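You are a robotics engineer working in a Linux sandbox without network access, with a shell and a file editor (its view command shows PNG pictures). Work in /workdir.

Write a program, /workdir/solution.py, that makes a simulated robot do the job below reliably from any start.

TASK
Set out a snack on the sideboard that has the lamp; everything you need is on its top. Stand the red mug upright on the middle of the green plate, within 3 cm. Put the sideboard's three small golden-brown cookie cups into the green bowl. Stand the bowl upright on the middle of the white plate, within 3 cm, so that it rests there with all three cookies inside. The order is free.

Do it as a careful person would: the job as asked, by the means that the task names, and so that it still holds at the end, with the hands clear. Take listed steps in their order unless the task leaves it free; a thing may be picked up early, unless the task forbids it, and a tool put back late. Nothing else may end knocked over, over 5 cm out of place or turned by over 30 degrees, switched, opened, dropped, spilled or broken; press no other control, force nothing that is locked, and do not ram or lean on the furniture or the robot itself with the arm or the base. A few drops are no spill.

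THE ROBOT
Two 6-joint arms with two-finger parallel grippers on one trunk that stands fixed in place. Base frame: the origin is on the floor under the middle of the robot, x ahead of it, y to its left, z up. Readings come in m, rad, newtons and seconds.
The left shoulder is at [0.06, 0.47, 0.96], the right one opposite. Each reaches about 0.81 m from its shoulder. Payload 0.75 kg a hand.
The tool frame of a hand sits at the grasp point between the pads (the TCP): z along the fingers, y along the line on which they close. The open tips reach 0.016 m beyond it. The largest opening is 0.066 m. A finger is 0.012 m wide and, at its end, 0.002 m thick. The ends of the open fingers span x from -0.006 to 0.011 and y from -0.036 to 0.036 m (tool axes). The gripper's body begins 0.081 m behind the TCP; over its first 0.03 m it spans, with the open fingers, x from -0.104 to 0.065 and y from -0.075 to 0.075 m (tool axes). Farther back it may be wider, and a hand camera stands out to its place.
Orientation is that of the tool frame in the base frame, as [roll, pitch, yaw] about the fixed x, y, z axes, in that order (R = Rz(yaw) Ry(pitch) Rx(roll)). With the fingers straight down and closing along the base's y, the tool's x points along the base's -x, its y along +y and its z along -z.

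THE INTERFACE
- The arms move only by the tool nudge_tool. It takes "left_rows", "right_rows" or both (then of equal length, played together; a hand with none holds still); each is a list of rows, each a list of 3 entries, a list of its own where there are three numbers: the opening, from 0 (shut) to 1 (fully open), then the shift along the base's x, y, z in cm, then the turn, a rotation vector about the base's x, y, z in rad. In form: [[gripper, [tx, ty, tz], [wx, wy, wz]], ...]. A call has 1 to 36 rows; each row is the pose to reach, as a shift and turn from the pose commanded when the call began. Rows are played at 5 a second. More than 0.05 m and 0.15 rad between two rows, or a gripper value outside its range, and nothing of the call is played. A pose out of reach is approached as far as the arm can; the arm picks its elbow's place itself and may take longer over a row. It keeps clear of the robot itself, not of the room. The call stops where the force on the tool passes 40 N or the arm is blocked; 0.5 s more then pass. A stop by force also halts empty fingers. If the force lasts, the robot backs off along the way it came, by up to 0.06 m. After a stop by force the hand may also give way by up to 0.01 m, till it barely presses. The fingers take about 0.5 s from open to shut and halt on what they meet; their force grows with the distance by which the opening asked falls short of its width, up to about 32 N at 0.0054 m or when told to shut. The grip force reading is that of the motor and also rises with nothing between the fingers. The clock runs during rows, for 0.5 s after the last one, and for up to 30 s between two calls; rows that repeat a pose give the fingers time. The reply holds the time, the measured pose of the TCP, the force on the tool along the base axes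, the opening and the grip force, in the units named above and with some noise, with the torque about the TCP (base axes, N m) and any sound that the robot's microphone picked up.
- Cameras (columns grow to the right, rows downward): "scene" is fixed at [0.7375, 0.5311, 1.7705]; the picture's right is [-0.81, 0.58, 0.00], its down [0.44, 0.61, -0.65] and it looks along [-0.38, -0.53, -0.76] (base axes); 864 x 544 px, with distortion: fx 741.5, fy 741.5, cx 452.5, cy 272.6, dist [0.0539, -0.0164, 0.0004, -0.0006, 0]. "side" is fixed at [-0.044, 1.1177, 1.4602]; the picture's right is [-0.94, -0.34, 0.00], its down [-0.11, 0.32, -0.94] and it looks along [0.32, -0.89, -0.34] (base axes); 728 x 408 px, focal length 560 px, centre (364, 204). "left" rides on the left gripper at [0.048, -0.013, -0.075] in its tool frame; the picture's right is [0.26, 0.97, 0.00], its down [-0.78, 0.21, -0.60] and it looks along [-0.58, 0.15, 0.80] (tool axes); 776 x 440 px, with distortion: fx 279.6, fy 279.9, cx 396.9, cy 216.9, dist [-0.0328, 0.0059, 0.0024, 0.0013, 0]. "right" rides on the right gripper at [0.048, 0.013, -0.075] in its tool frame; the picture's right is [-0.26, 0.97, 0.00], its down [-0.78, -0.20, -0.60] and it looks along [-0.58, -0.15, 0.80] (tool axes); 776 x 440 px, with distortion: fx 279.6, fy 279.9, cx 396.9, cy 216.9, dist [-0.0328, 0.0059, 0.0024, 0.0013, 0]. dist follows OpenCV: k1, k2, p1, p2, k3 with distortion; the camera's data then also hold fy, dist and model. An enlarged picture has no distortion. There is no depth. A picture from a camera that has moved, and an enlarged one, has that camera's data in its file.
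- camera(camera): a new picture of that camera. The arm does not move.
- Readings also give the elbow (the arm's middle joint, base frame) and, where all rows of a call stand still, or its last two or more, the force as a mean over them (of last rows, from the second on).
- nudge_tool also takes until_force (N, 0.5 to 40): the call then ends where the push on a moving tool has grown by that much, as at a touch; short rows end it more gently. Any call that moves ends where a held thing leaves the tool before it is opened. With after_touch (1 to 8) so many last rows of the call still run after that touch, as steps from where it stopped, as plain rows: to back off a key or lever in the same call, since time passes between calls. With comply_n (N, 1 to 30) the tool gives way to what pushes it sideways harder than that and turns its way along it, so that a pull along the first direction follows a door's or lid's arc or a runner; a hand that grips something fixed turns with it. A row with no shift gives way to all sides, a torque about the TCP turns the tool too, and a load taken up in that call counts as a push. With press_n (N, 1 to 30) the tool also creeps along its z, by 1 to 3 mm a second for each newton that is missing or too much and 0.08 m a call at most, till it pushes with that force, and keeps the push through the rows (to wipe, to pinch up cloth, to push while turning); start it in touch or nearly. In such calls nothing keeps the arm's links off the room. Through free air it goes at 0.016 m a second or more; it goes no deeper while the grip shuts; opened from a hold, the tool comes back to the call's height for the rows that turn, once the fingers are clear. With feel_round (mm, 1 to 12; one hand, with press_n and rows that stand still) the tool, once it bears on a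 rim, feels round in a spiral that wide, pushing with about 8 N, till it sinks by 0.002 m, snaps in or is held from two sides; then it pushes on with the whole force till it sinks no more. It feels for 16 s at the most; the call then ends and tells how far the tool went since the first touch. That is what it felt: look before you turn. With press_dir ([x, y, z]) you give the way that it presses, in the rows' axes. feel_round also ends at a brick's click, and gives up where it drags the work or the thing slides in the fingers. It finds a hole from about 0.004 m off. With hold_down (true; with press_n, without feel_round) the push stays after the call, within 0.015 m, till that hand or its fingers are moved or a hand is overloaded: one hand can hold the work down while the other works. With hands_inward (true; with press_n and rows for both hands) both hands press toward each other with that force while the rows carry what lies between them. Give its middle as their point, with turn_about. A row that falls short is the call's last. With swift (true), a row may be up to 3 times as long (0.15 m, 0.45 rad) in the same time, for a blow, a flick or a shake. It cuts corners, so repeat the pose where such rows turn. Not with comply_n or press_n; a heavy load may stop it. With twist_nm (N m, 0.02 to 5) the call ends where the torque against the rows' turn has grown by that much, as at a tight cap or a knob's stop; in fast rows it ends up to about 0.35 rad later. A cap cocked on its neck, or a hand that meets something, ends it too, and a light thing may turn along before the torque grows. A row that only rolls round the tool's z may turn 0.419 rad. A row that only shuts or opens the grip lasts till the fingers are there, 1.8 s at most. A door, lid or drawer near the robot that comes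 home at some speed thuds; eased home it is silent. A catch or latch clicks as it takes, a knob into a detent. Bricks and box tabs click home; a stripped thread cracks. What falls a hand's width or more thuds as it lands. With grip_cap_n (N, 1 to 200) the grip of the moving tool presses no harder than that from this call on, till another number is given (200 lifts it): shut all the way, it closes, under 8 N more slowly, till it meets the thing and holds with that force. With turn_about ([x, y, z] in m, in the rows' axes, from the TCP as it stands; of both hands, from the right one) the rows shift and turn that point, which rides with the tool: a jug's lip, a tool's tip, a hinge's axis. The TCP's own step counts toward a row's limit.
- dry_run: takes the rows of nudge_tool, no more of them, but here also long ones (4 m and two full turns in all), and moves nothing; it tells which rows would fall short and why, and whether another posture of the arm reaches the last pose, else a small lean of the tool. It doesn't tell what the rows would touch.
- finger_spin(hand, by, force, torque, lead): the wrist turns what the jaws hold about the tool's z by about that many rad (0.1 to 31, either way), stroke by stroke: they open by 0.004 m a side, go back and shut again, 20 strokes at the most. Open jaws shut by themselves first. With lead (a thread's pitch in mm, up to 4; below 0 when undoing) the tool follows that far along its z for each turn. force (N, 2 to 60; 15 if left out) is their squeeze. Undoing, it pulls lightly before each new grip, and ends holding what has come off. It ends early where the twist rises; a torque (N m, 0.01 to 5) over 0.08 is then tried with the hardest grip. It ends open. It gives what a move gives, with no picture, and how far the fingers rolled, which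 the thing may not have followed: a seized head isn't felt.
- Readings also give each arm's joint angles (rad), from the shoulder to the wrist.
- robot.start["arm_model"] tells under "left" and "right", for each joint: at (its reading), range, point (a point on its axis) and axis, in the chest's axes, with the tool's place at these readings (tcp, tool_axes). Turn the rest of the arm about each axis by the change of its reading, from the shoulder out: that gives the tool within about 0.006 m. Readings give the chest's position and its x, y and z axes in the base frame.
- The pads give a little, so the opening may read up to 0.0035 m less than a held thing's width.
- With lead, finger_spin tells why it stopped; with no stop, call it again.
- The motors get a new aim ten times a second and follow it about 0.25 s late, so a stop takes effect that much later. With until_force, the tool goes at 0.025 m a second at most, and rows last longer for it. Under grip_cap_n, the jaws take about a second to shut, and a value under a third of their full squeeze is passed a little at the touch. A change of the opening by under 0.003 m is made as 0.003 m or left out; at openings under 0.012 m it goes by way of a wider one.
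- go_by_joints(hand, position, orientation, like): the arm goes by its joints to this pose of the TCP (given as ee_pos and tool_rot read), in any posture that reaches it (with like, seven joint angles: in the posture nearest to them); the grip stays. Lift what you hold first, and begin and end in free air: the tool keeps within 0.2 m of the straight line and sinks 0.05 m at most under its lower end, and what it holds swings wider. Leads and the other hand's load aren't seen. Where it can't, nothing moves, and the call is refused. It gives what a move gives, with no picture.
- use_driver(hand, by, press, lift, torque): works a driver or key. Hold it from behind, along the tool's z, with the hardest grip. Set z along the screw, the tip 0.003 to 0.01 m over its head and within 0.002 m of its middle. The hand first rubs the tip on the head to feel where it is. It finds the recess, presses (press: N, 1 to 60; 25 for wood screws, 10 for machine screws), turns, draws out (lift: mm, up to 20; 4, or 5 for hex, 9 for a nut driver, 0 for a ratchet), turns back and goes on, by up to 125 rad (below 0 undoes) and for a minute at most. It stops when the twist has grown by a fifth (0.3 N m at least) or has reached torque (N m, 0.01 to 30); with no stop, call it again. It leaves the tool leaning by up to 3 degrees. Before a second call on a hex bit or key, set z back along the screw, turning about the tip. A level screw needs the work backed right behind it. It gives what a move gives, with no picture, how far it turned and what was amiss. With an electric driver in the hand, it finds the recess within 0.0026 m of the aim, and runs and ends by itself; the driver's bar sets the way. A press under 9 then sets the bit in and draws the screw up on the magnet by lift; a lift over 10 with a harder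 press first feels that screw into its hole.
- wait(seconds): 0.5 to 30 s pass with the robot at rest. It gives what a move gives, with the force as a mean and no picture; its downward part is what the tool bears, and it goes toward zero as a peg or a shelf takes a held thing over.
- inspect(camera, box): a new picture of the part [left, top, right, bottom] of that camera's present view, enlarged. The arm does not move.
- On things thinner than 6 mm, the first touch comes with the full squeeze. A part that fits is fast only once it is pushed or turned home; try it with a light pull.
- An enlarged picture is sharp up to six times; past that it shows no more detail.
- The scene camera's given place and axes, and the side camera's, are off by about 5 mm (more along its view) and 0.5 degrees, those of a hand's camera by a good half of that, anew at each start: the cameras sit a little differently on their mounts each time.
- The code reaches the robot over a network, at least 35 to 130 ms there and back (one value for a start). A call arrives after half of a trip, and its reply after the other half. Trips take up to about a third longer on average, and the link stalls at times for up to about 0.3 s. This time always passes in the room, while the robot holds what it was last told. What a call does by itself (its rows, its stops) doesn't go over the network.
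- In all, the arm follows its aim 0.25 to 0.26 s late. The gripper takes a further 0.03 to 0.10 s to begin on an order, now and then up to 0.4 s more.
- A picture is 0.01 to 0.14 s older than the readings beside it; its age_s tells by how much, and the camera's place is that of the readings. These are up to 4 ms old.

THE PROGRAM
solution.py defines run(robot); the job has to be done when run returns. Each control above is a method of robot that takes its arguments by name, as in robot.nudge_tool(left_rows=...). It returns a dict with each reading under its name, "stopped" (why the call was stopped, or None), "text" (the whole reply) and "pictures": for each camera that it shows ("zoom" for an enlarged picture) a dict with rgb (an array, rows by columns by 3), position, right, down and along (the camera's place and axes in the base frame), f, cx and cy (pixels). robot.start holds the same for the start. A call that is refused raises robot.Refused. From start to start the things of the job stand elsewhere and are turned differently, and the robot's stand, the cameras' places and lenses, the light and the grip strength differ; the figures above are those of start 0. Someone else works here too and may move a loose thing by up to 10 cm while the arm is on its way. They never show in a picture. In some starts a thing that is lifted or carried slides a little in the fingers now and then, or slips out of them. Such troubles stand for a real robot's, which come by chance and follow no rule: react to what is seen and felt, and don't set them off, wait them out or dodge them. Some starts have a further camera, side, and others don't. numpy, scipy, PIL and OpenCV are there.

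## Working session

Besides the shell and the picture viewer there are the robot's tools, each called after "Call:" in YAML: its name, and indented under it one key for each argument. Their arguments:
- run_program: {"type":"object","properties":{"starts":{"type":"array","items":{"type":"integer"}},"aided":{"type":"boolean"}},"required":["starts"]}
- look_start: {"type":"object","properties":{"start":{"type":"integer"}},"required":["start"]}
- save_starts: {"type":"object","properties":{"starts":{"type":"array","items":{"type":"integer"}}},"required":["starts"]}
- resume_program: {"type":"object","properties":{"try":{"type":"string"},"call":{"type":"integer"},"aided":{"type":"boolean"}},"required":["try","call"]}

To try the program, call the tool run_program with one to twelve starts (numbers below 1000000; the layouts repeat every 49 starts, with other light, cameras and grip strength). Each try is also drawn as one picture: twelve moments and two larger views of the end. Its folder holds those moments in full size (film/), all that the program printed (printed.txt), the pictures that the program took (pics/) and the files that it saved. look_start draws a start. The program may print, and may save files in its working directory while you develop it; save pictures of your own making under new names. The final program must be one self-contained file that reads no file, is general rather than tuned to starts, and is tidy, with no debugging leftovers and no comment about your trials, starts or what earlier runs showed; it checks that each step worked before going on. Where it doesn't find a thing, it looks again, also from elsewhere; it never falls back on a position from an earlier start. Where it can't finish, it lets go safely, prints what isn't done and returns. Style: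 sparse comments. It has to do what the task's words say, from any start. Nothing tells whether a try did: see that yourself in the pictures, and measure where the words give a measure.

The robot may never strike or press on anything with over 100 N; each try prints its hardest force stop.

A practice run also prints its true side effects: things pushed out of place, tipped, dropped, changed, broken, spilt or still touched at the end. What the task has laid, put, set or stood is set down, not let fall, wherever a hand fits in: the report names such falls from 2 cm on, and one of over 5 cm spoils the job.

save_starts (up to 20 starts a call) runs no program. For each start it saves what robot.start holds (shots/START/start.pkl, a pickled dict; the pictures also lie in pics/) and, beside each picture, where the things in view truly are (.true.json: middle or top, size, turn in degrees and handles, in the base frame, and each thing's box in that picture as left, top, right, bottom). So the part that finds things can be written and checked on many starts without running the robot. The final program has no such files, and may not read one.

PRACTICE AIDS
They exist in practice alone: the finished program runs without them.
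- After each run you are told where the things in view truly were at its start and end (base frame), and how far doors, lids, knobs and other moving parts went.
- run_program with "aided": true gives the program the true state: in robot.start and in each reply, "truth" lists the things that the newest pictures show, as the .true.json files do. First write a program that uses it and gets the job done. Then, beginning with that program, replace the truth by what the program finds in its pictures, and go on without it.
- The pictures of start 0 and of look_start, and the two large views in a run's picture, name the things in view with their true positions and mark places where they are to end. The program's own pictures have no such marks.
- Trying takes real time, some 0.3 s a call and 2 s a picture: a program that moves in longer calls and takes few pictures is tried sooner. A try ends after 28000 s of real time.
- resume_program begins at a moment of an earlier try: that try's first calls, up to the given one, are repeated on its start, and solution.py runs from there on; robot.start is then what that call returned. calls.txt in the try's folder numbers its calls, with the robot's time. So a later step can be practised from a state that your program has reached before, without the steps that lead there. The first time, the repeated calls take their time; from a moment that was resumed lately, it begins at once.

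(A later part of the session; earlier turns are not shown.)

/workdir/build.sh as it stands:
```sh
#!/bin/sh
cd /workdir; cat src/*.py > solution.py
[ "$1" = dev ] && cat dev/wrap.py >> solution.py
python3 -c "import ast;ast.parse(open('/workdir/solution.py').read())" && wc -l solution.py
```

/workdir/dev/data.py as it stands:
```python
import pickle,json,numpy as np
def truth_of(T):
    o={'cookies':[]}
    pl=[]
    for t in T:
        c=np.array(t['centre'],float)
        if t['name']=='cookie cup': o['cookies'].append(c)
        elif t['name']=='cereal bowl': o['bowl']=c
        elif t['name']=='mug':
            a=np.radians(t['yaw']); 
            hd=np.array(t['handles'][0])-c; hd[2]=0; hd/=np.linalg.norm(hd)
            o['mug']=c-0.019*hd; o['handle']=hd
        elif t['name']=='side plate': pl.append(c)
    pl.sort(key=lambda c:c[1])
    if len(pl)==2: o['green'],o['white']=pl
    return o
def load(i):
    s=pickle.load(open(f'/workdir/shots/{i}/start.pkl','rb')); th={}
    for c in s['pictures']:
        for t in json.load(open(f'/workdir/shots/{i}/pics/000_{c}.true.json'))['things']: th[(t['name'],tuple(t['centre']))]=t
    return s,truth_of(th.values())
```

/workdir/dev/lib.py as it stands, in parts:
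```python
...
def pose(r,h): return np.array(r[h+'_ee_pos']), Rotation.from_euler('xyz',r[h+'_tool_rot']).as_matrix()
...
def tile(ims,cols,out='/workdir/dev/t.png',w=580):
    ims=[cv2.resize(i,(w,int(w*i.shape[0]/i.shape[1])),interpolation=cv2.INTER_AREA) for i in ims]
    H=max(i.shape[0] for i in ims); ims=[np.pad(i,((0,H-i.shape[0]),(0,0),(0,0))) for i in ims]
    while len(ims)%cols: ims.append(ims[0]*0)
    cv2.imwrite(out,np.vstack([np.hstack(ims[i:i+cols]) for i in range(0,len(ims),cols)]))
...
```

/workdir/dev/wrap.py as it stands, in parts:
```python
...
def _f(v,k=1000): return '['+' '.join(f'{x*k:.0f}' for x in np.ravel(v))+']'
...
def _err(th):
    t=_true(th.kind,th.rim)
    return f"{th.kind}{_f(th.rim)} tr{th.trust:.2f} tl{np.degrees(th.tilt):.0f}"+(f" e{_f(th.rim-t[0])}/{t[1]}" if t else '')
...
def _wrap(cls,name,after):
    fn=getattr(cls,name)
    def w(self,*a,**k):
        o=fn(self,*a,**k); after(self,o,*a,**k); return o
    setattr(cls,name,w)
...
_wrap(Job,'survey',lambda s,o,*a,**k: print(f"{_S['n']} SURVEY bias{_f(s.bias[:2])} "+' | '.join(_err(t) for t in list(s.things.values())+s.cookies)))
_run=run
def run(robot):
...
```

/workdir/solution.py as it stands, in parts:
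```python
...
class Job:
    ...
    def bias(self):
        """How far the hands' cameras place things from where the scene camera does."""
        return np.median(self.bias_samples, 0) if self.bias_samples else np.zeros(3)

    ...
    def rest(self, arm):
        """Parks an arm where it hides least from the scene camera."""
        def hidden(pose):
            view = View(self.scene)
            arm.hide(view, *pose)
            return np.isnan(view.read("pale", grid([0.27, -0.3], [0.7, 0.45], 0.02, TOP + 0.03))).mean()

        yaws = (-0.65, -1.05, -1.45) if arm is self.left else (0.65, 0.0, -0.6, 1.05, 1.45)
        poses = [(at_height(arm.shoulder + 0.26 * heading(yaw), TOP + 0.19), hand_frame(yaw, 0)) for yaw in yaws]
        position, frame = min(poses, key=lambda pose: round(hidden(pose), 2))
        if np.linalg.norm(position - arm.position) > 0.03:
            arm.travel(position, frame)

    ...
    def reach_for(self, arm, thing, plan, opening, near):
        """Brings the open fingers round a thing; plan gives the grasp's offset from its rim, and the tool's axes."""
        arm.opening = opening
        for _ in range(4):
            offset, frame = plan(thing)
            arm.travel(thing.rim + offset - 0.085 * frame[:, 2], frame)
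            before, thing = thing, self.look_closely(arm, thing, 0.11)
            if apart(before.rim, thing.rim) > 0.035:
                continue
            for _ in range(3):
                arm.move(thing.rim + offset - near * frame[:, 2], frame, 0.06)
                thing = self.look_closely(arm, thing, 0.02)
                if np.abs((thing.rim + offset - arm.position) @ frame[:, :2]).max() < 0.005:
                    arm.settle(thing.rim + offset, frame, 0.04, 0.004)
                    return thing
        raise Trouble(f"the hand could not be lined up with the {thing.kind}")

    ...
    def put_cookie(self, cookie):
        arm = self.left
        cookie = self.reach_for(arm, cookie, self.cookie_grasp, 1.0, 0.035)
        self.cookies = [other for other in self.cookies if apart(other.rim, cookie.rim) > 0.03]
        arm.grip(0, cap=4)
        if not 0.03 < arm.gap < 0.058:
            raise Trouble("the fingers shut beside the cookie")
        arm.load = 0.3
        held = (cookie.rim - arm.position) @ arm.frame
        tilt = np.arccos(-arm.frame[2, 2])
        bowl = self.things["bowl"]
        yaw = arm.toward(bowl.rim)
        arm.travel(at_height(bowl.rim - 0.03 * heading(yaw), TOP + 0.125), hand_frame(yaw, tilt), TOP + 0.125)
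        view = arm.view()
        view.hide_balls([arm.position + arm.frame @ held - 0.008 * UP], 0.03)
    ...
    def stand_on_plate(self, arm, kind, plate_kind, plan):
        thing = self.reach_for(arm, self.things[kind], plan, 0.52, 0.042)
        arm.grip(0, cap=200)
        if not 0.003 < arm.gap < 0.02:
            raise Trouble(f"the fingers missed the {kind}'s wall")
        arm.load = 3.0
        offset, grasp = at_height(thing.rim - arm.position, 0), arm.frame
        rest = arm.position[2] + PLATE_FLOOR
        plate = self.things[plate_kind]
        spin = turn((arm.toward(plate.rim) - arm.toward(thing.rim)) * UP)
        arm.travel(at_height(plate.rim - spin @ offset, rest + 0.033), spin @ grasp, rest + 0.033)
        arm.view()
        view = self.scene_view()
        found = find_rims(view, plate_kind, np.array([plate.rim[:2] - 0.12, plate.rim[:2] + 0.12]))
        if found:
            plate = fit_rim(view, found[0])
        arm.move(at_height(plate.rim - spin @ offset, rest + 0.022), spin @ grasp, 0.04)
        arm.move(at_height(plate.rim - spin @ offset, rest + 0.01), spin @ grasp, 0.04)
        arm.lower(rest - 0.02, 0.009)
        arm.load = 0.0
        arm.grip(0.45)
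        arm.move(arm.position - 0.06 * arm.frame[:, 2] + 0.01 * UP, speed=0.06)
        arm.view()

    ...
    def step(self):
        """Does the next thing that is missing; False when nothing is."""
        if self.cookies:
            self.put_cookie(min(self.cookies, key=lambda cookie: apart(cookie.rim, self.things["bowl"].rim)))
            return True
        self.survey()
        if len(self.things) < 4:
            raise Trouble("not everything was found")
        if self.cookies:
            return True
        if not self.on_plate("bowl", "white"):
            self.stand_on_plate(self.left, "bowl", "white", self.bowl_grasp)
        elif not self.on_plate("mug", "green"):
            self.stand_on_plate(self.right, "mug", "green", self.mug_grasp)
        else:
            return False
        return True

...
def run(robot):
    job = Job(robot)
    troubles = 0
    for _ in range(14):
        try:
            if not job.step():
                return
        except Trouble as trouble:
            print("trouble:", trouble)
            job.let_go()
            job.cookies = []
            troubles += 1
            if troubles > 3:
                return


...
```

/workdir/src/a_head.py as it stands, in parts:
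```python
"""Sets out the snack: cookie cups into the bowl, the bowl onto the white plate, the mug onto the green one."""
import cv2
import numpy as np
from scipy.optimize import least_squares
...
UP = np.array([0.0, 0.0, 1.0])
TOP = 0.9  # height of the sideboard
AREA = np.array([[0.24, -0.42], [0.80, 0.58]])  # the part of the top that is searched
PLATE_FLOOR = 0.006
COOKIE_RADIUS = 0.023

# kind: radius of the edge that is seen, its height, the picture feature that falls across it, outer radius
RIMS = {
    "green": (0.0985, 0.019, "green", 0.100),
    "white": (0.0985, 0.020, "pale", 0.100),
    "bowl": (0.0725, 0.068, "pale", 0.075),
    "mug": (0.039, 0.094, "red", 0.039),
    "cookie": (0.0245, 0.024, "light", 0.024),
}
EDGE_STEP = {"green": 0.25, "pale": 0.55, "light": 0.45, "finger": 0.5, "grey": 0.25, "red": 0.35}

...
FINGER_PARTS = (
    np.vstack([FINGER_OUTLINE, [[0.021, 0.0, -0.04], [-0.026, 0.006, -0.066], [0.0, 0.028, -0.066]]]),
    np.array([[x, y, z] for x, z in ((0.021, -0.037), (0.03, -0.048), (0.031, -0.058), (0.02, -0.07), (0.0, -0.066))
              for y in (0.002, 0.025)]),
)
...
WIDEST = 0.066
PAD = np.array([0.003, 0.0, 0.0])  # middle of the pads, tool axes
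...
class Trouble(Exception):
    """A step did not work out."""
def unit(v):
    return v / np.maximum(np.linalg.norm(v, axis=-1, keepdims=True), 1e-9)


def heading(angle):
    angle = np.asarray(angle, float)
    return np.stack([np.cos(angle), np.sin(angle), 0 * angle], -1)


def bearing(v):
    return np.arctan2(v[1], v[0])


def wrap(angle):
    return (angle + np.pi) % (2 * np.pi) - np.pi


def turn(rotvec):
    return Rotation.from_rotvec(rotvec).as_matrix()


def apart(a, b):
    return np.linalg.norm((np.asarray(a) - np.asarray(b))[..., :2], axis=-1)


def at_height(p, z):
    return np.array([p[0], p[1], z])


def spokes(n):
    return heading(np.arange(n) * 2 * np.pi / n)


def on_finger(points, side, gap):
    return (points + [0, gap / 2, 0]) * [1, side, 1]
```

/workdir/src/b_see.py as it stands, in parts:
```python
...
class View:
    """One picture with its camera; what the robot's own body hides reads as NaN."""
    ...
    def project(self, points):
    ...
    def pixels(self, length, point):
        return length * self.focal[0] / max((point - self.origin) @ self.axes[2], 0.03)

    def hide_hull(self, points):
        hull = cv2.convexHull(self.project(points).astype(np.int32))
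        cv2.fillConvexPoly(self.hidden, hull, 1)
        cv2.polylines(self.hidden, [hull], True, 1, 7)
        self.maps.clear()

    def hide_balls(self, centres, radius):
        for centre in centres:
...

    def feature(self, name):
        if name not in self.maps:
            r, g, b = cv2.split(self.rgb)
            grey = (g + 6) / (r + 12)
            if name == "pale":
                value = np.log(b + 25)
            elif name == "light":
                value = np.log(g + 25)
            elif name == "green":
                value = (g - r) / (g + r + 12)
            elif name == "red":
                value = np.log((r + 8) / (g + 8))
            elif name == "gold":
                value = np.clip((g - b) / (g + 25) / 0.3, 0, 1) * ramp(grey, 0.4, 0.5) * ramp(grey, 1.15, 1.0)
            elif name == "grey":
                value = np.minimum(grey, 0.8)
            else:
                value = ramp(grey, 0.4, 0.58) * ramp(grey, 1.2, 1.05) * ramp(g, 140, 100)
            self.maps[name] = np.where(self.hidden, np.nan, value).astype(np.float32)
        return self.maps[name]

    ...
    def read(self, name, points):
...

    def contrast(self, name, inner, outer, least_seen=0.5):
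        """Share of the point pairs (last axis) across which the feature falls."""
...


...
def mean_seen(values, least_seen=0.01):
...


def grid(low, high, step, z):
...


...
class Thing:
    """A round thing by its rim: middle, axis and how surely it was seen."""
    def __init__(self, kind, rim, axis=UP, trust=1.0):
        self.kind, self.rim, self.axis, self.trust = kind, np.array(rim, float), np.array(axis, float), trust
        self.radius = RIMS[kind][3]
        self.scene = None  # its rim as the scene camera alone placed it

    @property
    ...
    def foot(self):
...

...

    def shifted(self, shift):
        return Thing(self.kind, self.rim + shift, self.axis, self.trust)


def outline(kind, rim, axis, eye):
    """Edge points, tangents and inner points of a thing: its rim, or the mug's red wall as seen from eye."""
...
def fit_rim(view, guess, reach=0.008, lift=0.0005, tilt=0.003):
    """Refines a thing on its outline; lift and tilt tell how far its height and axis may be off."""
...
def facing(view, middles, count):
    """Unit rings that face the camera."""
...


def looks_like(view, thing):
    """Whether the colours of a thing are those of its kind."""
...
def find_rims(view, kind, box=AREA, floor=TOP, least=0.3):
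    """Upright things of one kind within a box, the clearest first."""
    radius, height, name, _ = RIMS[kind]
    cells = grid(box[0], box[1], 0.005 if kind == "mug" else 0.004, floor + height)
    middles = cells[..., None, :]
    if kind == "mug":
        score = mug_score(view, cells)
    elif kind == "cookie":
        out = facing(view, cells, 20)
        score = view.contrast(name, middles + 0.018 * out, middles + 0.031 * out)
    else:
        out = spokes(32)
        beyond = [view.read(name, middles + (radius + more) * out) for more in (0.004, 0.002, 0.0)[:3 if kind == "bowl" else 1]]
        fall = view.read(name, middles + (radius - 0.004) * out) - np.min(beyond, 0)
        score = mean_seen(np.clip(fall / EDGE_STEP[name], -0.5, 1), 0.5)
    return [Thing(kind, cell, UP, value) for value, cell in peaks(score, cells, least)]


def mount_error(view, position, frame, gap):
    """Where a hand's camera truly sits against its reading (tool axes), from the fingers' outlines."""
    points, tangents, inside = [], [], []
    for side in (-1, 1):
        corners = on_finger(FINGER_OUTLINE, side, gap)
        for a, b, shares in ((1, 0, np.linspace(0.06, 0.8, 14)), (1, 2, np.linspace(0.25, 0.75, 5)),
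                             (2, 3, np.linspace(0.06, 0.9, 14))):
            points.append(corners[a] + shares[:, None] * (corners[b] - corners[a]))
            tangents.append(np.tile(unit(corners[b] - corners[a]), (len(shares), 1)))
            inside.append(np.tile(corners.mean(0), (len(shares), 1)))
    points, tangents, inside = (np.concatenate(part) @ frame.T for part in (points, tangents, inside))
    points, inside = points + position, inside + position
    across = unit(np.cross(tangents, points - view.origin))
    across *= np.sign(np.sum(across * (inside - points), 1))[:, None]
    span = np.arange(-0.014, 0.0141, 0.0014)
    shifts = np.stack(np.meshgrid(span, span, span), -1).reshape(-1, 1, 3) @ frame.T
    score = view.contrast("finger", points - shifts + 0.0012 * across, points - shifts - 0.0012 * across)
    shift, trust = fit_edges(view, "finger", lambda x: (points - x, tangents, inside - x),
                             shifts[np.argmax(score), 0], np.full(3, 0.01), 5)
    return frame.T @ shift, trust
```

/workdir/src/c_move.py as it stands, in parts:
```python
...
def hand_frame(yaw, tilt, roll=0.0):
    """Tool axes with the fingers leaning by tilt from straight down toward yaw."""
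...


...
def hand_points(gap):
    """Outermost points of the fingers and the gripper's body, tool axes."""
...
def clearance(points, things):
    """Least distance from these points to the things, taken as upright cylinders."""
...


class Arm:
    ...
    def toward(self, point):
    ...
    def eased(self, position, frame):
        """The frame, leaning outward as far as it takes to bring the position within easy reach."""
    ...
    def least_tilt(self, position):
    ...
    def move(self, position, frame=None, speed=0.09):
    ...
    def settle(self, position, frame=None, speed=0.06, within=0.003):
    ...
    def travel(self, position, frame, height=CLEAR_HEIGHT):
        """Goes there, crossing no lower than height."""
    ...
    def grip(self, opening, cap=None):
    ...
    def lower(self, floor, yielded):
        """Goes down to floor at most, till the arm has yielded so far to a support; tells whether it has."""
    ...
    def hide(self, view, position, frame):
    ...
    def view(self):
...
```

View /workdir/dev/t.png

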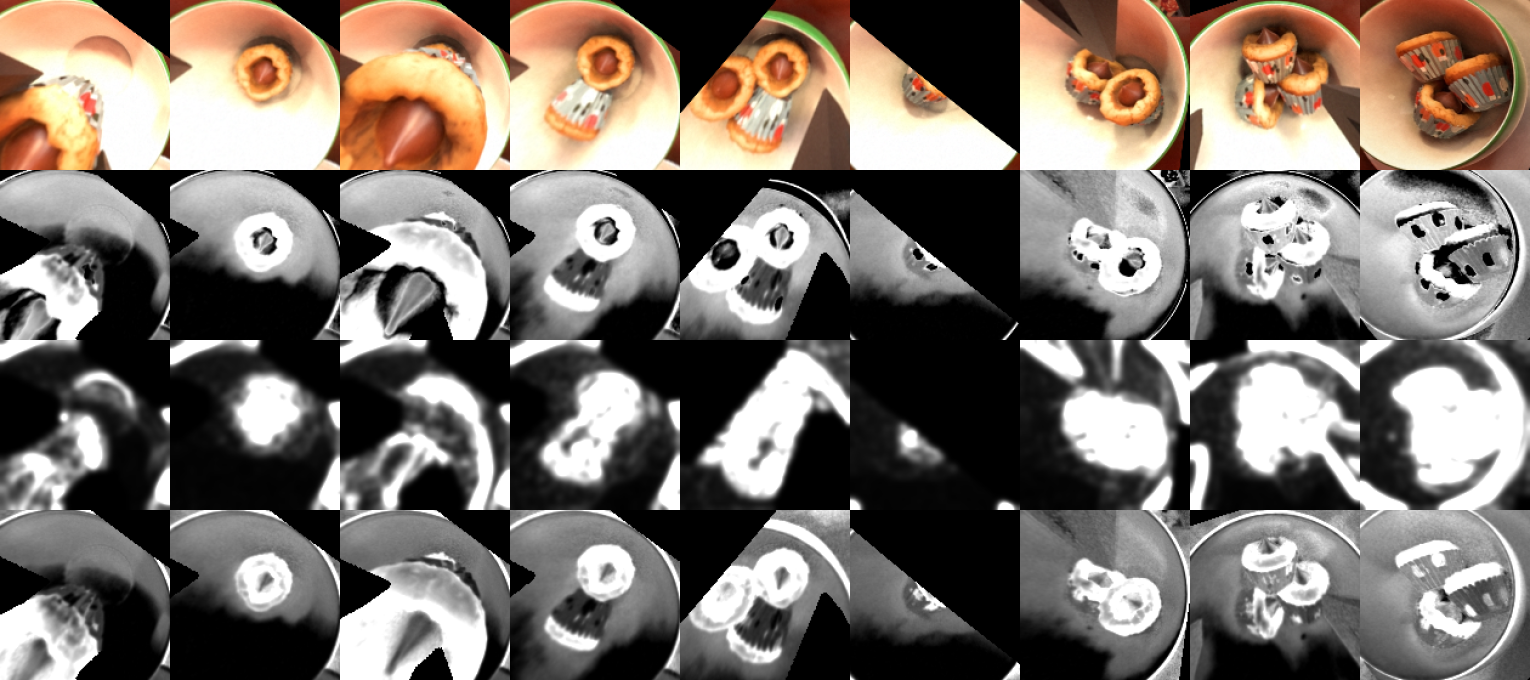

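```bash
cd /workdir; python3 - <<'E'
s=open('src/b_see.py').read()
s=s.replace('''            elif name == "grey":
                value = np.minimum(grey, 0.8)
''','''            elif name == "glow":
                value = np.log(np.maximum(r - 1.2 * g, 0) + 25)
''')
s=s.replace('''        out = facing(view, cells, 20)
        score = view.contrast(name, middles + 0.018 * out, middles + 0.031 * out)
''','''        out, ring, crown = facing(view, cells, 20), spokes(20), middles + 0.009 * UP
        ball = view.contrast(name, middles + 0.018 * out, middles + 0.031 * out)
        crust = view.contrast(name, crown + 0.019 * ring, crown + 0.027 * ring)
        hollow = view.contrast(name, crown + 0.018 * ring, crown + 0.006 * ring)
        score = np.maximum(0.75 * ball, np.minimum(0.6 * crust + 0.4 * hollow, 2 * np.minimum(crust, hollow)))
''')
s=s.replace('''def mount_error(''','''def find_handle(view, mug):
    """The way that an upright mug's handle points, or None."""
    view.hide_hull(np.vstack([mug.rim + 0.04 * spokes(16), mug.foot + 0.04 * spokes(16)]))
    ways = spokes(48)
    bow = mug.rim + HANDLE[:, :1] * ways[:, None] - HANDLE[:, 1:] * UP
    across = 0.011 * unit(np.cross(np.gradient(bow, axis=1), bow - view.origin))
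    ridge = view.read("glow", bow) - np.fmax(view.read("glow", bow + across), view.read("glow", bow - across))
    score = mean_seen(np.clip(ridge / 0.3, -0.5, 1), 0.6)
    score = (np.roll(score, 1) + 2 * score + np.roll(score, -1)) / 4
    view.score = score
    return ways[np.argmax(score)] if score.max() > 0.35 else None


def contents(view, bowl):
    """The spots in the bowl, from its middle, that show the cookies' rough surface."""
    spots = grid([-0.07, -0.07], [0.07, 0.07], 0.001, -0.026)
    points = bowl.rim + spots
    entry = points + (view.origin - points) * 0.026 / (view.origin[2] - points[..., 2:])
    pale = np.where(apart(entry, bowl.rim) < 0.068, view.read("pale", points), np.nan)
    rough = np.abs(np.nan_to_num(pale - cv2.GaussianBlur(pale, (7, 7), 2)))
    rough = (cv2.GaussianBlur(rough, (0, 0), 2.5) > 0.025).astype(np.uint8)
    rough = cv2.erode(cv2.morphologyEx(rough, cv2.MORPH_CLOSE, np.ones((9, 9))), np.ones((7, 7)))
    return spots[::4, ::4][rough[::4, ::4] > 0]


def mount_error(''')
open('src/b_see.py','w').write(s)
s=open('src/a_head.py').read()
s=s.replace('"grey": 0.25, ','').replace('''COOKIE_RADIUS = 0.023
''','''HANDLE = np.array([[0.052, 0.015], [0.061, 0.018], [0.068, 0.026], [0.071, 0.036], [0.070, 0.046],
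                   [0.066, 0.056], [0.059, 0.065], [0.051, 0.072]])  # from the mug's axis, below its rim
''')
open('src/a_head.py','w').write(s)
E
cd dev; cat > t5.py <<'E'
from lib import *
ims=[]; o=[]
P=[]
for i in range(40):
    s,T=load(i)
    for c in ('scene','right'):
        v=View(s['pictures'][c]); 
        if c=='right':
            p,R=pose(s,c)
            if p[1]<-0.3: continue
            for side in (-1,1):
                for part in FINGER_PARTS: v.hide_hull(p+on_finger(part,side,0.066)@R.T)
        P.append((f'{i}{c[0]}',v,s['pictures'][c],T['mug']))
L=pickle.load(open('/workdir/runs/005_start0/log.pkl','rb'))
for tag,r in L:
    if tag in('cam mug hover','cam mug near'): p=r['pictures']['right']; P.insert(0,('hov',View(p),p,np.array([0.392,-0.13,0])))
for tag,v,p,m in P:
    F=find_rims(v,'mug',np.array([m[:2]-0.04,m[:2]+0.04]))
    if not F: continue
    f=fit_rim(v,F[0],lift=0.01 if tag[-1]!='s' else 0.0005,tilt=0.04)
    h=find_handle(v,f); o.append(f"{tag}:{f.trust:.1f}/{v.score.max():.2f}"+(f"@{np.degrees(bearing(h)):.0f}" if h is not None else ''))
    if len(ims)<8 and tag[-1]!='s' or tag in('11s','13s','4s','5s'):
        im=p['rgb'][:,:,::-1]; u=v.project(f.middle); k=190/(2*v.pixels(0.09,f.middle))
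        c=cv2.warpAffine(im,np.array([[k,0,95-k*u[0]],[0,k,95-k*u[1]]]),(190,190),flags=cv2.INTER_CUBIC)
        for q in v.project(f.rim+HANDLE[:,:1]*[0,-1,0]-HANDLE[:,1:]*UP): cv2.circle(c,tuple(((q-u)*k+95.5).astype(int)),1,(255,255,0),-1)
        ims.append(c)
print(' '.join(o)); tile(ims,6,w=250)
E
python3 t5.py
```

```text
hov:0.8/0.44@-98 hov:0.8/0.60@-98 0s:0.7/0.06 0r:0.8/0.43@-98 1s:0.7/0.15 1r:0.8/0.42@-98 2s:0.9/0.23 2r:0.9/0.57@-98 3s:1.0/0.25 4s:0.8/0.63@-98 5s:0.8/0.40@-98 6s:0.9/0.24 7s:0.9/0.64@23 7r:0.9/0.71@-83 8s:0.8/0.01 8r:0.9/0.13 9s:0.9/0.34 10s:0.9/0.24 10r:0.8/0.29 11s:0.8/0.47@-90 12s:0.9/0.35 13s:0.7/0.50@-90 14s:0.9/0.27 15s:0.8/0.35@172 16s:0.8/0.60@-98 16r:0.8/0.40@-90 17s:0.8/0.49@-98 18s:0.9/0.12 19s:0.9/0.37@-158 19r:0.9/0.37@7 20s:0.8/0.13 20r:0.9/0.15 21s:0.7/0.18 22s:0.9/0.23 22r:0.9/0.42@-90 23s:0.9/0.30 24s:0.8/0.07 25s:0.9/0.48@-98 25r:0.9/0.32 26s:0.8/0.49@172 26r:0.9/0.40@-90 27s:0.6/0.46@158 28s:0.9/0.03 28r:0.9/0.00 29s:0.8/0.12 30s:0.9/0.07 30r:0.9/0.23 31s:0.9/0.56@-98 32s:0.8/0.25 33s:0.7/0.19 33r:0.8/0.43@7 34s:1.0/0.28 34r:0.6/0.34 35s:0.8/0.67@-90 36s:0.8/0.62@-98 37s:1.0/0.28 38s:0.8/0.65@-90 39s:0.9/0.36@-30 39r:0.9/0.03
```

View /workdir/dev/t.png

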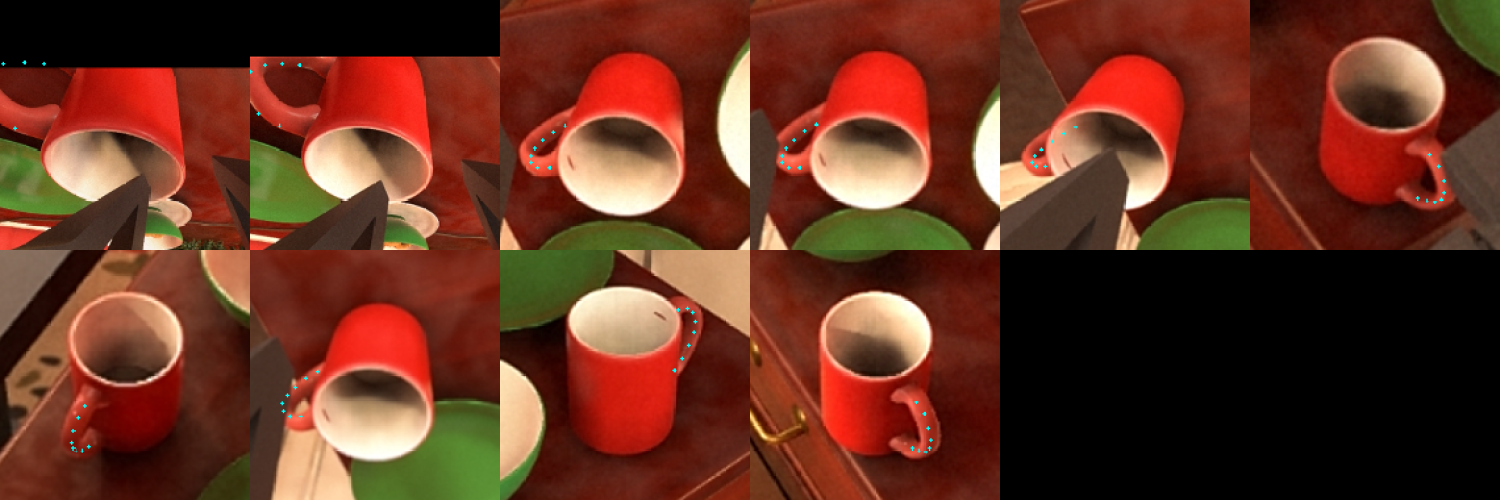

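```bash
cd /workdir; python3 - <<'E'
s=open('src/a_head.py').read()
a=s.index('HANDLE ='); b=s.index('# from the mug')
s=s[:a]+'''HANDLE = np.array([[0.052, 0.014], [0.062, 0.015], [0.070, 0.022], [0.073, 0.033], [0.072, 0.044],
                   [0.068, 0.055], [0.061, 0.065], [0.052, 0.073]])  '''+s[b:]
open('src/a_head.py','w').write(s)
E
cd dev; python3 t5.py; cd ..
python3 - <<'E'
s=open('/workdir/src/b_see.py').read()
s=s.replace('''def find_handle(''','''def best_fit(view, thing, within, height_slack):
    """The thing as this view shows it near its place, or None."""
    floor = thing.foot[2]
    box = np.array([thing.rim[:2] - within, thing.rim[:2] + within])
    tilt = 0.003 if thing.kind == "cookie" else 0.04
    fits = [fit_rim(view, guess, lift=height_slack, tilt=tilt)
            for guess in [thing] + find_rims(view, thing.kind, box, floor)[:3]]
    fits = [fit for fit in fits if fit.trust > (0.75 if thing.kind == "cookie" else 0.55) and looks_like(view, fit)
            and apart(fit.rim, thing.rim) < 1.3 * within and abs(fit.rim[2] - thing.rim[2]) < 3 * height_slack]
    return max(fits, key=lambda fit: fit.trust - 3 * apart(fit.rim, thing.rim), default=None)


def find_handle(''')
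s=s.replace('''        self.scene = None  # its rim as the scene camera alone placed it
''','''        self.scene = None  # its rim as the scene camera alone placed it
''')
s=s.replace('''    def shifted(self, shift):
        return Thing(self.kind, self.rim + shift, self.axis, self.trust)
''','''    def hull(self):
        ring = outline("bowl", np.zeros(3), self.axis, np.ones(3))[0][::4] * self.radius / RIMS["bowl"][0]
        if self.kind == "cookie":
            return np.vstack([self.foot + 0.8 * ring, self.rim + ring, self.rim + ring + 0.014 * UP])
        if self.kind == "bowl":
            return np.vstack([self.rim + ring, self.middle + 0.87 * ring, self.foot + 0.5 * ring])
        return np.vstack([self.rim + ring, self.foot + ring])
''')
open('/workdir/src/b_see.py','w').write(s)
E
cat > src/d_job.py <<'E'


# ---------------------------------------------------------------- the job

class Job:
    def __init__(self, robot):
        self.robot = robot
        self.left, self.right = Arm(robot, "left"), Arm(robot, "right")
        self.scene = robot.start["pictures"]["scene"]
        self.things, self.cookies, self.refuted = {}, [], []
        self.filled, self.content = 0, np.zeros((0, 3))
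        self.handle = None
        self.bias_samples = []

    @property
    def bias(self):
        """How far the hands' cameras place things from where the scene camera does."""
        return np.median(self.bias_samples, 0) if self.bias_samples else np.zeros(3)

    def others(self, thing):
        return [other for other in list(self.things.values()) + self.cookies if apart(other.rim, thing.rim) > 0.02]

    def floor_under(self, kind, point):
        plates = [self.things[name] for name in PLATES.values() if name in self.things and kind not in PLATES.values()]
        return TOP + PLATE_FLOOR * any(apart(plate.rim, point) < 0.08 for plate in plates)

    # ------------------------------------------------------------ looking

    def rest(self, arm):
        """Parks an arm where it hides least from the scene camera."""
        def hidden(pose):
            view = View(self.scene)
            arm.hide(view, *pose)
            return round(np.isnan(view.read("pale", grid([0.27, -0.3], [0.7, 0.45], 0.02, TOP + 0.03))).mean(), 2)

        yaws = (-0.65, -1.05, -1.45) if arm is self.left else (0.65, 0.0, -0.6, 1.05, 1.45)
        poses = [(at_height(arm.shoulder + 0.26 * heading(yaw), TOP + 0.19), hand_frame(yaw, 0)) for yaw in yaws]
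        position, frame = min(poses, key=hidden)
        if np.linalg.norm(position - arm.position) > 0.03:
            arm.travel(position, frame)

    def scene_view(self, around=None, size=0.0):
        if around is None:
            picture = self.robot.camera(camera="scene")["pictures"]["scene"]
        else:
            wide = View(self.scene, self.bias)
            half = wide.pixels(size, around) * np.array([1.3, 1.0])
            limit = np.array(wide.hidden.shape[::-1])
            middle = np.clip(wide.project(around), half, limit - half)
            box = np.clip([middle - half, middle + half], 0, limit).astype(int).ravel().tolist()
            picture = self.robot.inspect(camera="scene", box=box)["pictures"]["zoom"]
        view = View(picture, self.bias)
        for arm in (self.left, self.right):
            arm.hide(view, arm.position, arm.frame)
        return view

    def confirm(self, view, guess, within=0.025):
        """A guess, fitted to a view from afar and set on what it must stand on; None if it is not there."""
        height = RIMS[guess.kind][1]
        guess = Thing(guess.kind, at_height(guess.rim, self.floor_under(guess.kind, guess.rim) + height))
        seen = best_fit(view, guess, within, 0.02)
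        if seen:
            level = self.floor_under(seen.kind, seen.rim) + height
            seen.rim = seen.rim + (view.origin - seen.rim) * (level - seen.rim[2]) / (view.origin[2] - seen.rim[2])
        return seen

    def spot_things(self, view, enlarge, before):
        """Adds the plates, the bowl and the mug, as far as they are missing and this view shows them."""
        for kind in ("green", "white", "bowl", "mug"):
            if kind in self.things:
                continue
            guesses = find_rims(view, kind)[:3]
            if kind in before:
                guesses.insert(int(bool(guesses) and guesses[0].trust > 0.7), before[kind])
            for guess in guesses:
                seen = self.confirm(self.scene_view(guess.middle, guess.radius + 0.05) if enlarge else view, guess)
                if seen:
                    seen.scene = seen.rim - self.bias if enlarge else None
                    self.things[kind] = seen
                    break

    def spot_cookies(self, view, least, from_hand):
        for kind in PLATES:
            if kind in self.things:
                view.hide_hull(self.things[kind].hull())
        for cookie in find_rims(view, "cookie", least=least):
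            if from_hand:
                cookie = self.confirm(view, cookie, 0.008)
            elif looks_like(view, cookie):
                cookie.scene = cookie.rim - self.bias
            else:
                continue
            if cookie and self.filled + len(self.cookies) < 3 and all(
                    apart(cookie.rim, known.rim) > 0.035 for known in self.cookies + self.refuted):
                self.cookies.append(cookie)

    def survey(self):
        for arm in (self.left, self.right):
            self.rest(arm)
        before, self.things, self.cookies = self.things, {}, []
        view = self.scene_view()
        self.spot_things(view, True, before)
        self.spot_cookies(view, 0.55, False)
        for arm, x, y in ((self.left, 0.3, 0.2), (self.left, 0.42, 0.12), (self.left, 0.3, 0.33), (self.left, 0.45, 0.3),
                          (self.left, 0.28, 0.05), (self.right, 0.28, -0.22), (self.right, 0.42, -0.15)):
            if len(self.things) == 4 and (self.cookies or self.filled >= 3):
                break
            if arm is self.right:
                self.rest(self.left)
            position = np.array([x, y, TOP + 0.21])
            arm.opening = 1.0
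            arm.travel(position, hand_frame(arm.toward(position), 0))
            view = arm.view()
            self.spot_things(view, False, before)
            self.spot_cookies(view, 0.5, True)
        missing = [NAMES[kind] for kind in NAMES if kind not in self.things and kind != "cookie"]
        if missing:
            self.things = {**before, **self.things}
            raise Trouble("not found: " + ", ".join(missing))

    def look_closely(self, arm, thing, within, view=None):
        view = view or arm.view()
        seen = best_fit(view, Thing(thing.kind, thing.rim), within, 0.004 if thing.kind == "cookie" else 0.008)
        if not seen:
            raise Trouble(f"the {NAMES[thing.kind]} is not where it was")
        if thing.scene is not None and apart(seen.rim, thing.scene) < 0.04:
            self.bias_samples.append(at_height(seen.rim - thing.scene, 0))
        if thing.kind == "mug" and self.handle is None:
            self.handle = find_handle(view, seen)
        if thing.kind != "cookie":
            self.things[thing.kind] = seen
        return seen

    def look_into_bowl(self):
        arm, bowl = self.left, self.things["bowl"]
        yaw = arm.toward(bowl.rim)
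        arm.opening = 1.0
        arm.travel(at_height(bowl.rim - 0.07 * heading(yaw), TOP + 0.16), hand_frame(yaw, 0.05))
        view = arm.view()
        self.content = contents(view, self.look_closely(arm, bowl, 0.11, view))

    def crowding(self, spots, size):
        """Roughly the share of cookie round these spots of the bowl."""
        near = np.exp(-(apart(self.content, np.asarray(spots)[..., None, :]) / size) ** 2)
        return near.sum(-1) * 0.004 ** 2 / (np.pi * size ** 2)

    # ------------------------------------------------------------ handling

    def reach_for(self, arm, thing, plan, opening, near):
        """Brings the open fingers round a thing; plan gives the grasp's offset from its rim, and the tool's axes."""
        arm.opening = opening
        for _ in range(4):
            offset, frame = plan(thing)
            arm.travel(thing.rim + offset - 0.085 * frame[:, 2], frame)
            before, thing = thing, self.look_closely(arm, thing, 0.11)
            if np.linalg.norm(thing.rim + plan(thing)[0] - before.rim - offset) > 0.035:
                continue
            for _ in range(3):
                arm.move(thing.rim + offset - near * frame[:, 2], frame, 0.06)
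                thing = self.look_closely(arm, thing, 0.02)
                if np.abs((thing.rim + offset - arm.position) @ frame[:, :2]).max() < 0.005:
                    arm.settle(thing.rim + offset, frame, 0.04, 0.005)
                    return thing
        raise Trouble(f"the hand could not be lined up with the {NAMES[thing.kind]}")

    def cookie_grasp(self, cookie):
        arm = self.left
        tilt = np.clip(arm.least_tilt(at_height(self.things["bowl"].rim, TOP + 0.08)), 0.1, 0.35)

        def frame(swing):
            return arm.eased(cookie.rim + 0.03 * UP, hand_frame(arm.toward(cookie.rim) + swing, tilt))

        def cost(swing):
            points = cookie.rim + 0.007 * UP + hand_points(WIDEST) @ frame(swing).T
            return 0.003 * abs(swing) - min(clearance(points, self.others(cookie)), 0.015)

        best = frame(min(np.linspace(-1.6, 1.6, 17), key=cost))
        return 0.007 * UP - best @ PAD, best

    def cookie_place(self, yaw, tilt):
        """A free spot in the bowl, from its middle; the height at which a cookie meets the bowl there; tool axes."""
        if len(self.content) < 20:
            return -0.011 * heading(yaw), 0.011, hand_frame(yaw, tilt)

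        def cost(choice):
            angle, swing = choice
            spot = 0.035 * heading(yaw + angle)
            fingers = spot - 0.02 * UP + hand_points(0.058)[:16] @ hand_frame(yaw + swing, tilt).T
            scrape = max(np.linalg.norm(fingers[fingers[:, 2] < 0], axis=1).max() - 0.064, 0)
            tips = self.crowding(fingers[[0, 1, 8, 9]], 0.008).mean()
            return self.crowding(spot, 0.02) + 0.4 * tips + 40 * scrape + 0.25 * abs(abs(angle) - 0.85) + 0.1 * abs(swing)

        angle, swing = min(itertools.product(np.linspace(-3, 3, 31), np.linspace(-1, 1, 9)), key=cost)
        return 0.035 * heading(yaw + angle), 0.024, hand_frame(yaw + swing, tilt)

    def put_cookie(self, cookie):
        arm = self.left
        try:
            cookie = self.reach_for(arm, cookie, self.cookie_grasp, 1.0, 0.035)
        except Trouble:
            self.refuted.append(cookie)
            raise
        self.cookies = [other for other in self.cookies if apart(other.rim, cookie.rim) > 0.03]
        arm.grip(0, cap=4)
        if not 0.03 < arm.gap < 0.058:
            raise Trouble("the fingers shut beside the cookie")
        arm.load = 0.3
        held, hang = (cookie.rim - arm.position) @ arm.frame, arm.position[2] - cookie.foot[2]
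        tilt = np.arccos(-arm.frame[2, 2])
        bowl = self.things["bowl"]
        for _ in range(3):
            yaw = arm.toward(bowl.rim)
            arm.travel(at_height(bowl.rim - 0.04 * heading(yaw), TOP + 0.125), hand_frame(yaw, tilt), TOP + 0.125)
            view = arm.view()
            view.hide_balls([arm.position + arm.frame @ held], 0.029)
            before, bowl = bowl, self.look_closely(arm, bowl, 0.11, view)
            if apart(before.rim, bowl.rim) < 0.03:
                break
        spot, floor, frame = self.cookie_place(yaw, tilt)
        spot, rest = bowl.rim + spot - frame @ held, bowl.foot[2] + floor + hang
        arm.move(at_height(spot, TOP + 0.118), frame)
        arm.move(at_height(spot, rest + 0.032), frame, 0.05)
        arm.move(at_height(spot, rest + 0.016), frame, 0.04)
        arm.lower(rest + 0.002, 0.004)
        arm.load = 0.0
        arm.grip(0.88)
        self.filled += 1
        arm.move(arm.position - 0.05 * arm.frame[:, 2], speed=0.06)
        self.look_into_bowl()

    def bowl_grasp(self, bowl):
        def grasp(swing):
            yaw = self.left.toward(bowl.rim) + swing
            frame = self.left.eased(bowl.rim - 0.068 * heading(yaw), hand_frame(yaw, 0.42, np.pi / 2))
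            return -0.068 * heading(yaw) - 0.016 * UP - frame @ PAD, frame

        def cost(swing):
            offset, frame = grasp(swing)
            room = clearance(bowl.rim + offset + hand_points(0.03) @ frame.T, self.others(bowl))
            return self.crowding(0.72 * offset, 0.012) + 0.25 * abs(swing) - 60 * min(room, 0.015)

        return grasp(min(np.linspace(-1, 1, 11), key=cost))

    def mug_grasp(self, mug):
        arm = self.right
        tilt = max(0.35, arm.least_tilt(at_height(self.things["green"].rim, TOP + 0.115)))
        yaw = arm.toward(mug.rim)
        side = heading(yaw + np.pi / 2)
        if self.handle is not None and self.handle @ side > 0.6:
            side = -side
        frame = hand_frame(yaw, tilt)
        return 0.037 * side - 0.014 * UP - frame @ PAD, frame

    def stand_on_plate(self, arm, kind, plan):
        thing = self.reach_for(arm, self.things[kind], plan, 0.44, 0.042)
        arm.grip(0, cap=200)
        if not 0.003 < arm.gap < 0.02:
            raise Trouble(f"the fingers missed the {kind}'s wall")
        arm.load = 3.0
        offset, grasp = at_height(thing.rim - arm.position, 0), arm.frame
        rest = arm.position[2] + TOP + PLATE_FLOOR - self.floor_under(kind, thing.rim)
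        plate = self.things[PLATES[kind]]
        spin = turn((arm.toward(plate.rim) - bearing(grasp[:, 2])) * UP)
        if kind == "mug" and self.handle is not None:
            offset += 0.008 * self.handle
        for _ in range(3):
            arm.travel(at_height(plate.rim - spin @ offset, rest + 0.033), spin @ grasp, rest + 0.033)
            arm.view()
            view = self.scene_view(plate.rim, 0.2)
            before, plate = plate, self.confirm(view, plate, 0.11) or plate
            if apart(before.rim, plate.rim) < 0.015:
                break
        target = plate.rim - spin @ offset
        arm.move(at_height(target, rest + 0.02), spin @ grasp, 0.04)
        arm.move(at_height(target, rest + 0.008), spin @ grasp, 0.04)
        arm.lower(rest - 0.01, 0.008)
        arm.load = 0.0
        arm.grip(0.42)
        self.things[kind] = Thing(kind, at_height(plate.rim, TOP + PLATE_FLOOR + RIMS[kind][1]))
        arm.move(arm.position - 0.055 * unit(arm.frame[:, 2] - 0.3 * UP), speed=0.05)

    def on_plate(self, kind):
        return apart(self.things[kind].rim, self.things[PLATES[kind]].rim) < 0.02

    def step(self):
        """Does the next thing that is missing; False when nothing is."""
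        if self.cookies:
            self.put_cookie(min(self.cookies, key=lambda cookie: apart(cookie.rim, self.things["bowl"].rim)))
            return True
        self.survey()
        if self.cookies:
            return True
        if not self.on_plate("bowl"):
            self.stand_on_plate(self.left, "bowl", self.bowl_grasp)
        elif not self.on_plate("mug"):
            self.stand_on_plate(self.right, "mug", self.mug_grasp)
        else:
            return False
        return True

    def let_go(self):
        for arm in (self.left, self.right):
            if arm.opening == 0:
                arm.load = 0.0
                arm.grip(0.9)


def run(robot):
    job = Job(robot)
    troubles = 0
    for _ in range(14):
        try:
            if not job.step():
                return
        except Trouble as trouble:
            print("trouble:", trouble)
            job.let_go()
            job.cookies = []
            troubles += 1
            if troubles > 3:
                return
E
python3 - <<'E'
s=open('/workdir/src/a_head.py').read()
s=s.replace('import cv2\n','import itertools\n\nimport cv2\n').replace('''PLATE_FLOOR = 0.006
''','''PLATE_FLOOR = 0.006
PLATES = {"bowl": "white", "mug": "green"}
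NAMES = {"green": "green plate", "white": "white plate", "bowl": "bowl", "mug": "mug", "cookie": "cookie"}
''')
open('/workdir/src/a_head.py','w').write(s)
s=open('/workdir/dev/wrap.py').read()
s=s.replace("_run=run","""_wrap(Job,'look_into_bowl',lambda s,o,*a,**k: print(f"  {_S['n']} content {len(s.content)} filled {s.filled}"))
_wrap(Job,'confirm',lambda s,o,view,g,*a,**k: print(f"  {_S['n']} confirm {g.kind}{_f(g.rim[:2])} g{g.trust:.2f} ->",_err(o) if o else None))
_wrap(Job,'cookie_place',lambda s,o,yaw,*a,**k: print(f"  place ang {wrap(bearing(o[0])-yaw):.2f} swing {wrap(bearing(o[2][:,2])-yaw):.2f} crowd {s.crowding(o[0],0.02):.2f}"))
_wrap(Job,'stand_on_plate',lambda s,o,*a,**k: print(f"  handle {s.handle}"))
_run=run""")
open('/workdir/dev/wrap.py','w').write(s)
E
./build.sh dev
```

```text
hov:0.8/0.31 hov:0.8/0.33 0s:0.7/0.13 0r:0.8/0.47@-98 1s:0.7/0.11 1r:0.8/0.31 2s:0.9/0.28 2r:0.9/0.48@-90 3s:1.0/0.17 4s:0.8/0.66@-98 5s:0.8/0.41@-98 6s:0.9/0.25 7s:0.9/0.52@30 7r:0.9/0.26 8s:0.8/0.18 8r:0.9/0.23 9s:0.9/0.27 10s:0.9/0.18 10r:0.8/0.17 11s:0.8/0.58@-90 12s:0.9/0.35 13s:0.7/0.55@-90 14s:0.9/0.44@120 15s:0.8/0.46@-98 16s:0.8/0.70@-90 16r:0.8/0.46@-90 17s:0.8/0.60@-98 18s:0.9/0.16 19s:0.9/0.39@-158 19r:0.9/0.26 20s:0.8/0.48@-90 20r:0.9/0.07 21s:0.7/0.24 22s:0.9/0.34 22r:0.9/0.31 23s:0.9/0.21 24s:0.8/0.10 25s:0.9/0.25 25r:0.9/0.31 26s:0.8/0.52@165 26r:0.9/0.27 27s:0.6/0.50@150 28s:0.9/0.02 28r:0.9/0.00 29s:0.8/0.16 30s:0.9/0.09 30r:0.9/0.21 31s:0.9/0.52@-90 32s:0.8/0.27 33s:0.7/0.20 33r:0.8/0.36@0 34s:1.0/0.24 34r:0.6/0.24 35s:0.8/0.87@-90 36s:0.8/0.67@-90 37s:1.0/0.25 38s:0.8/0.55@-90 39s:0.9/0.37@-30 39r:0.9/0.03
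984 solution.py
```

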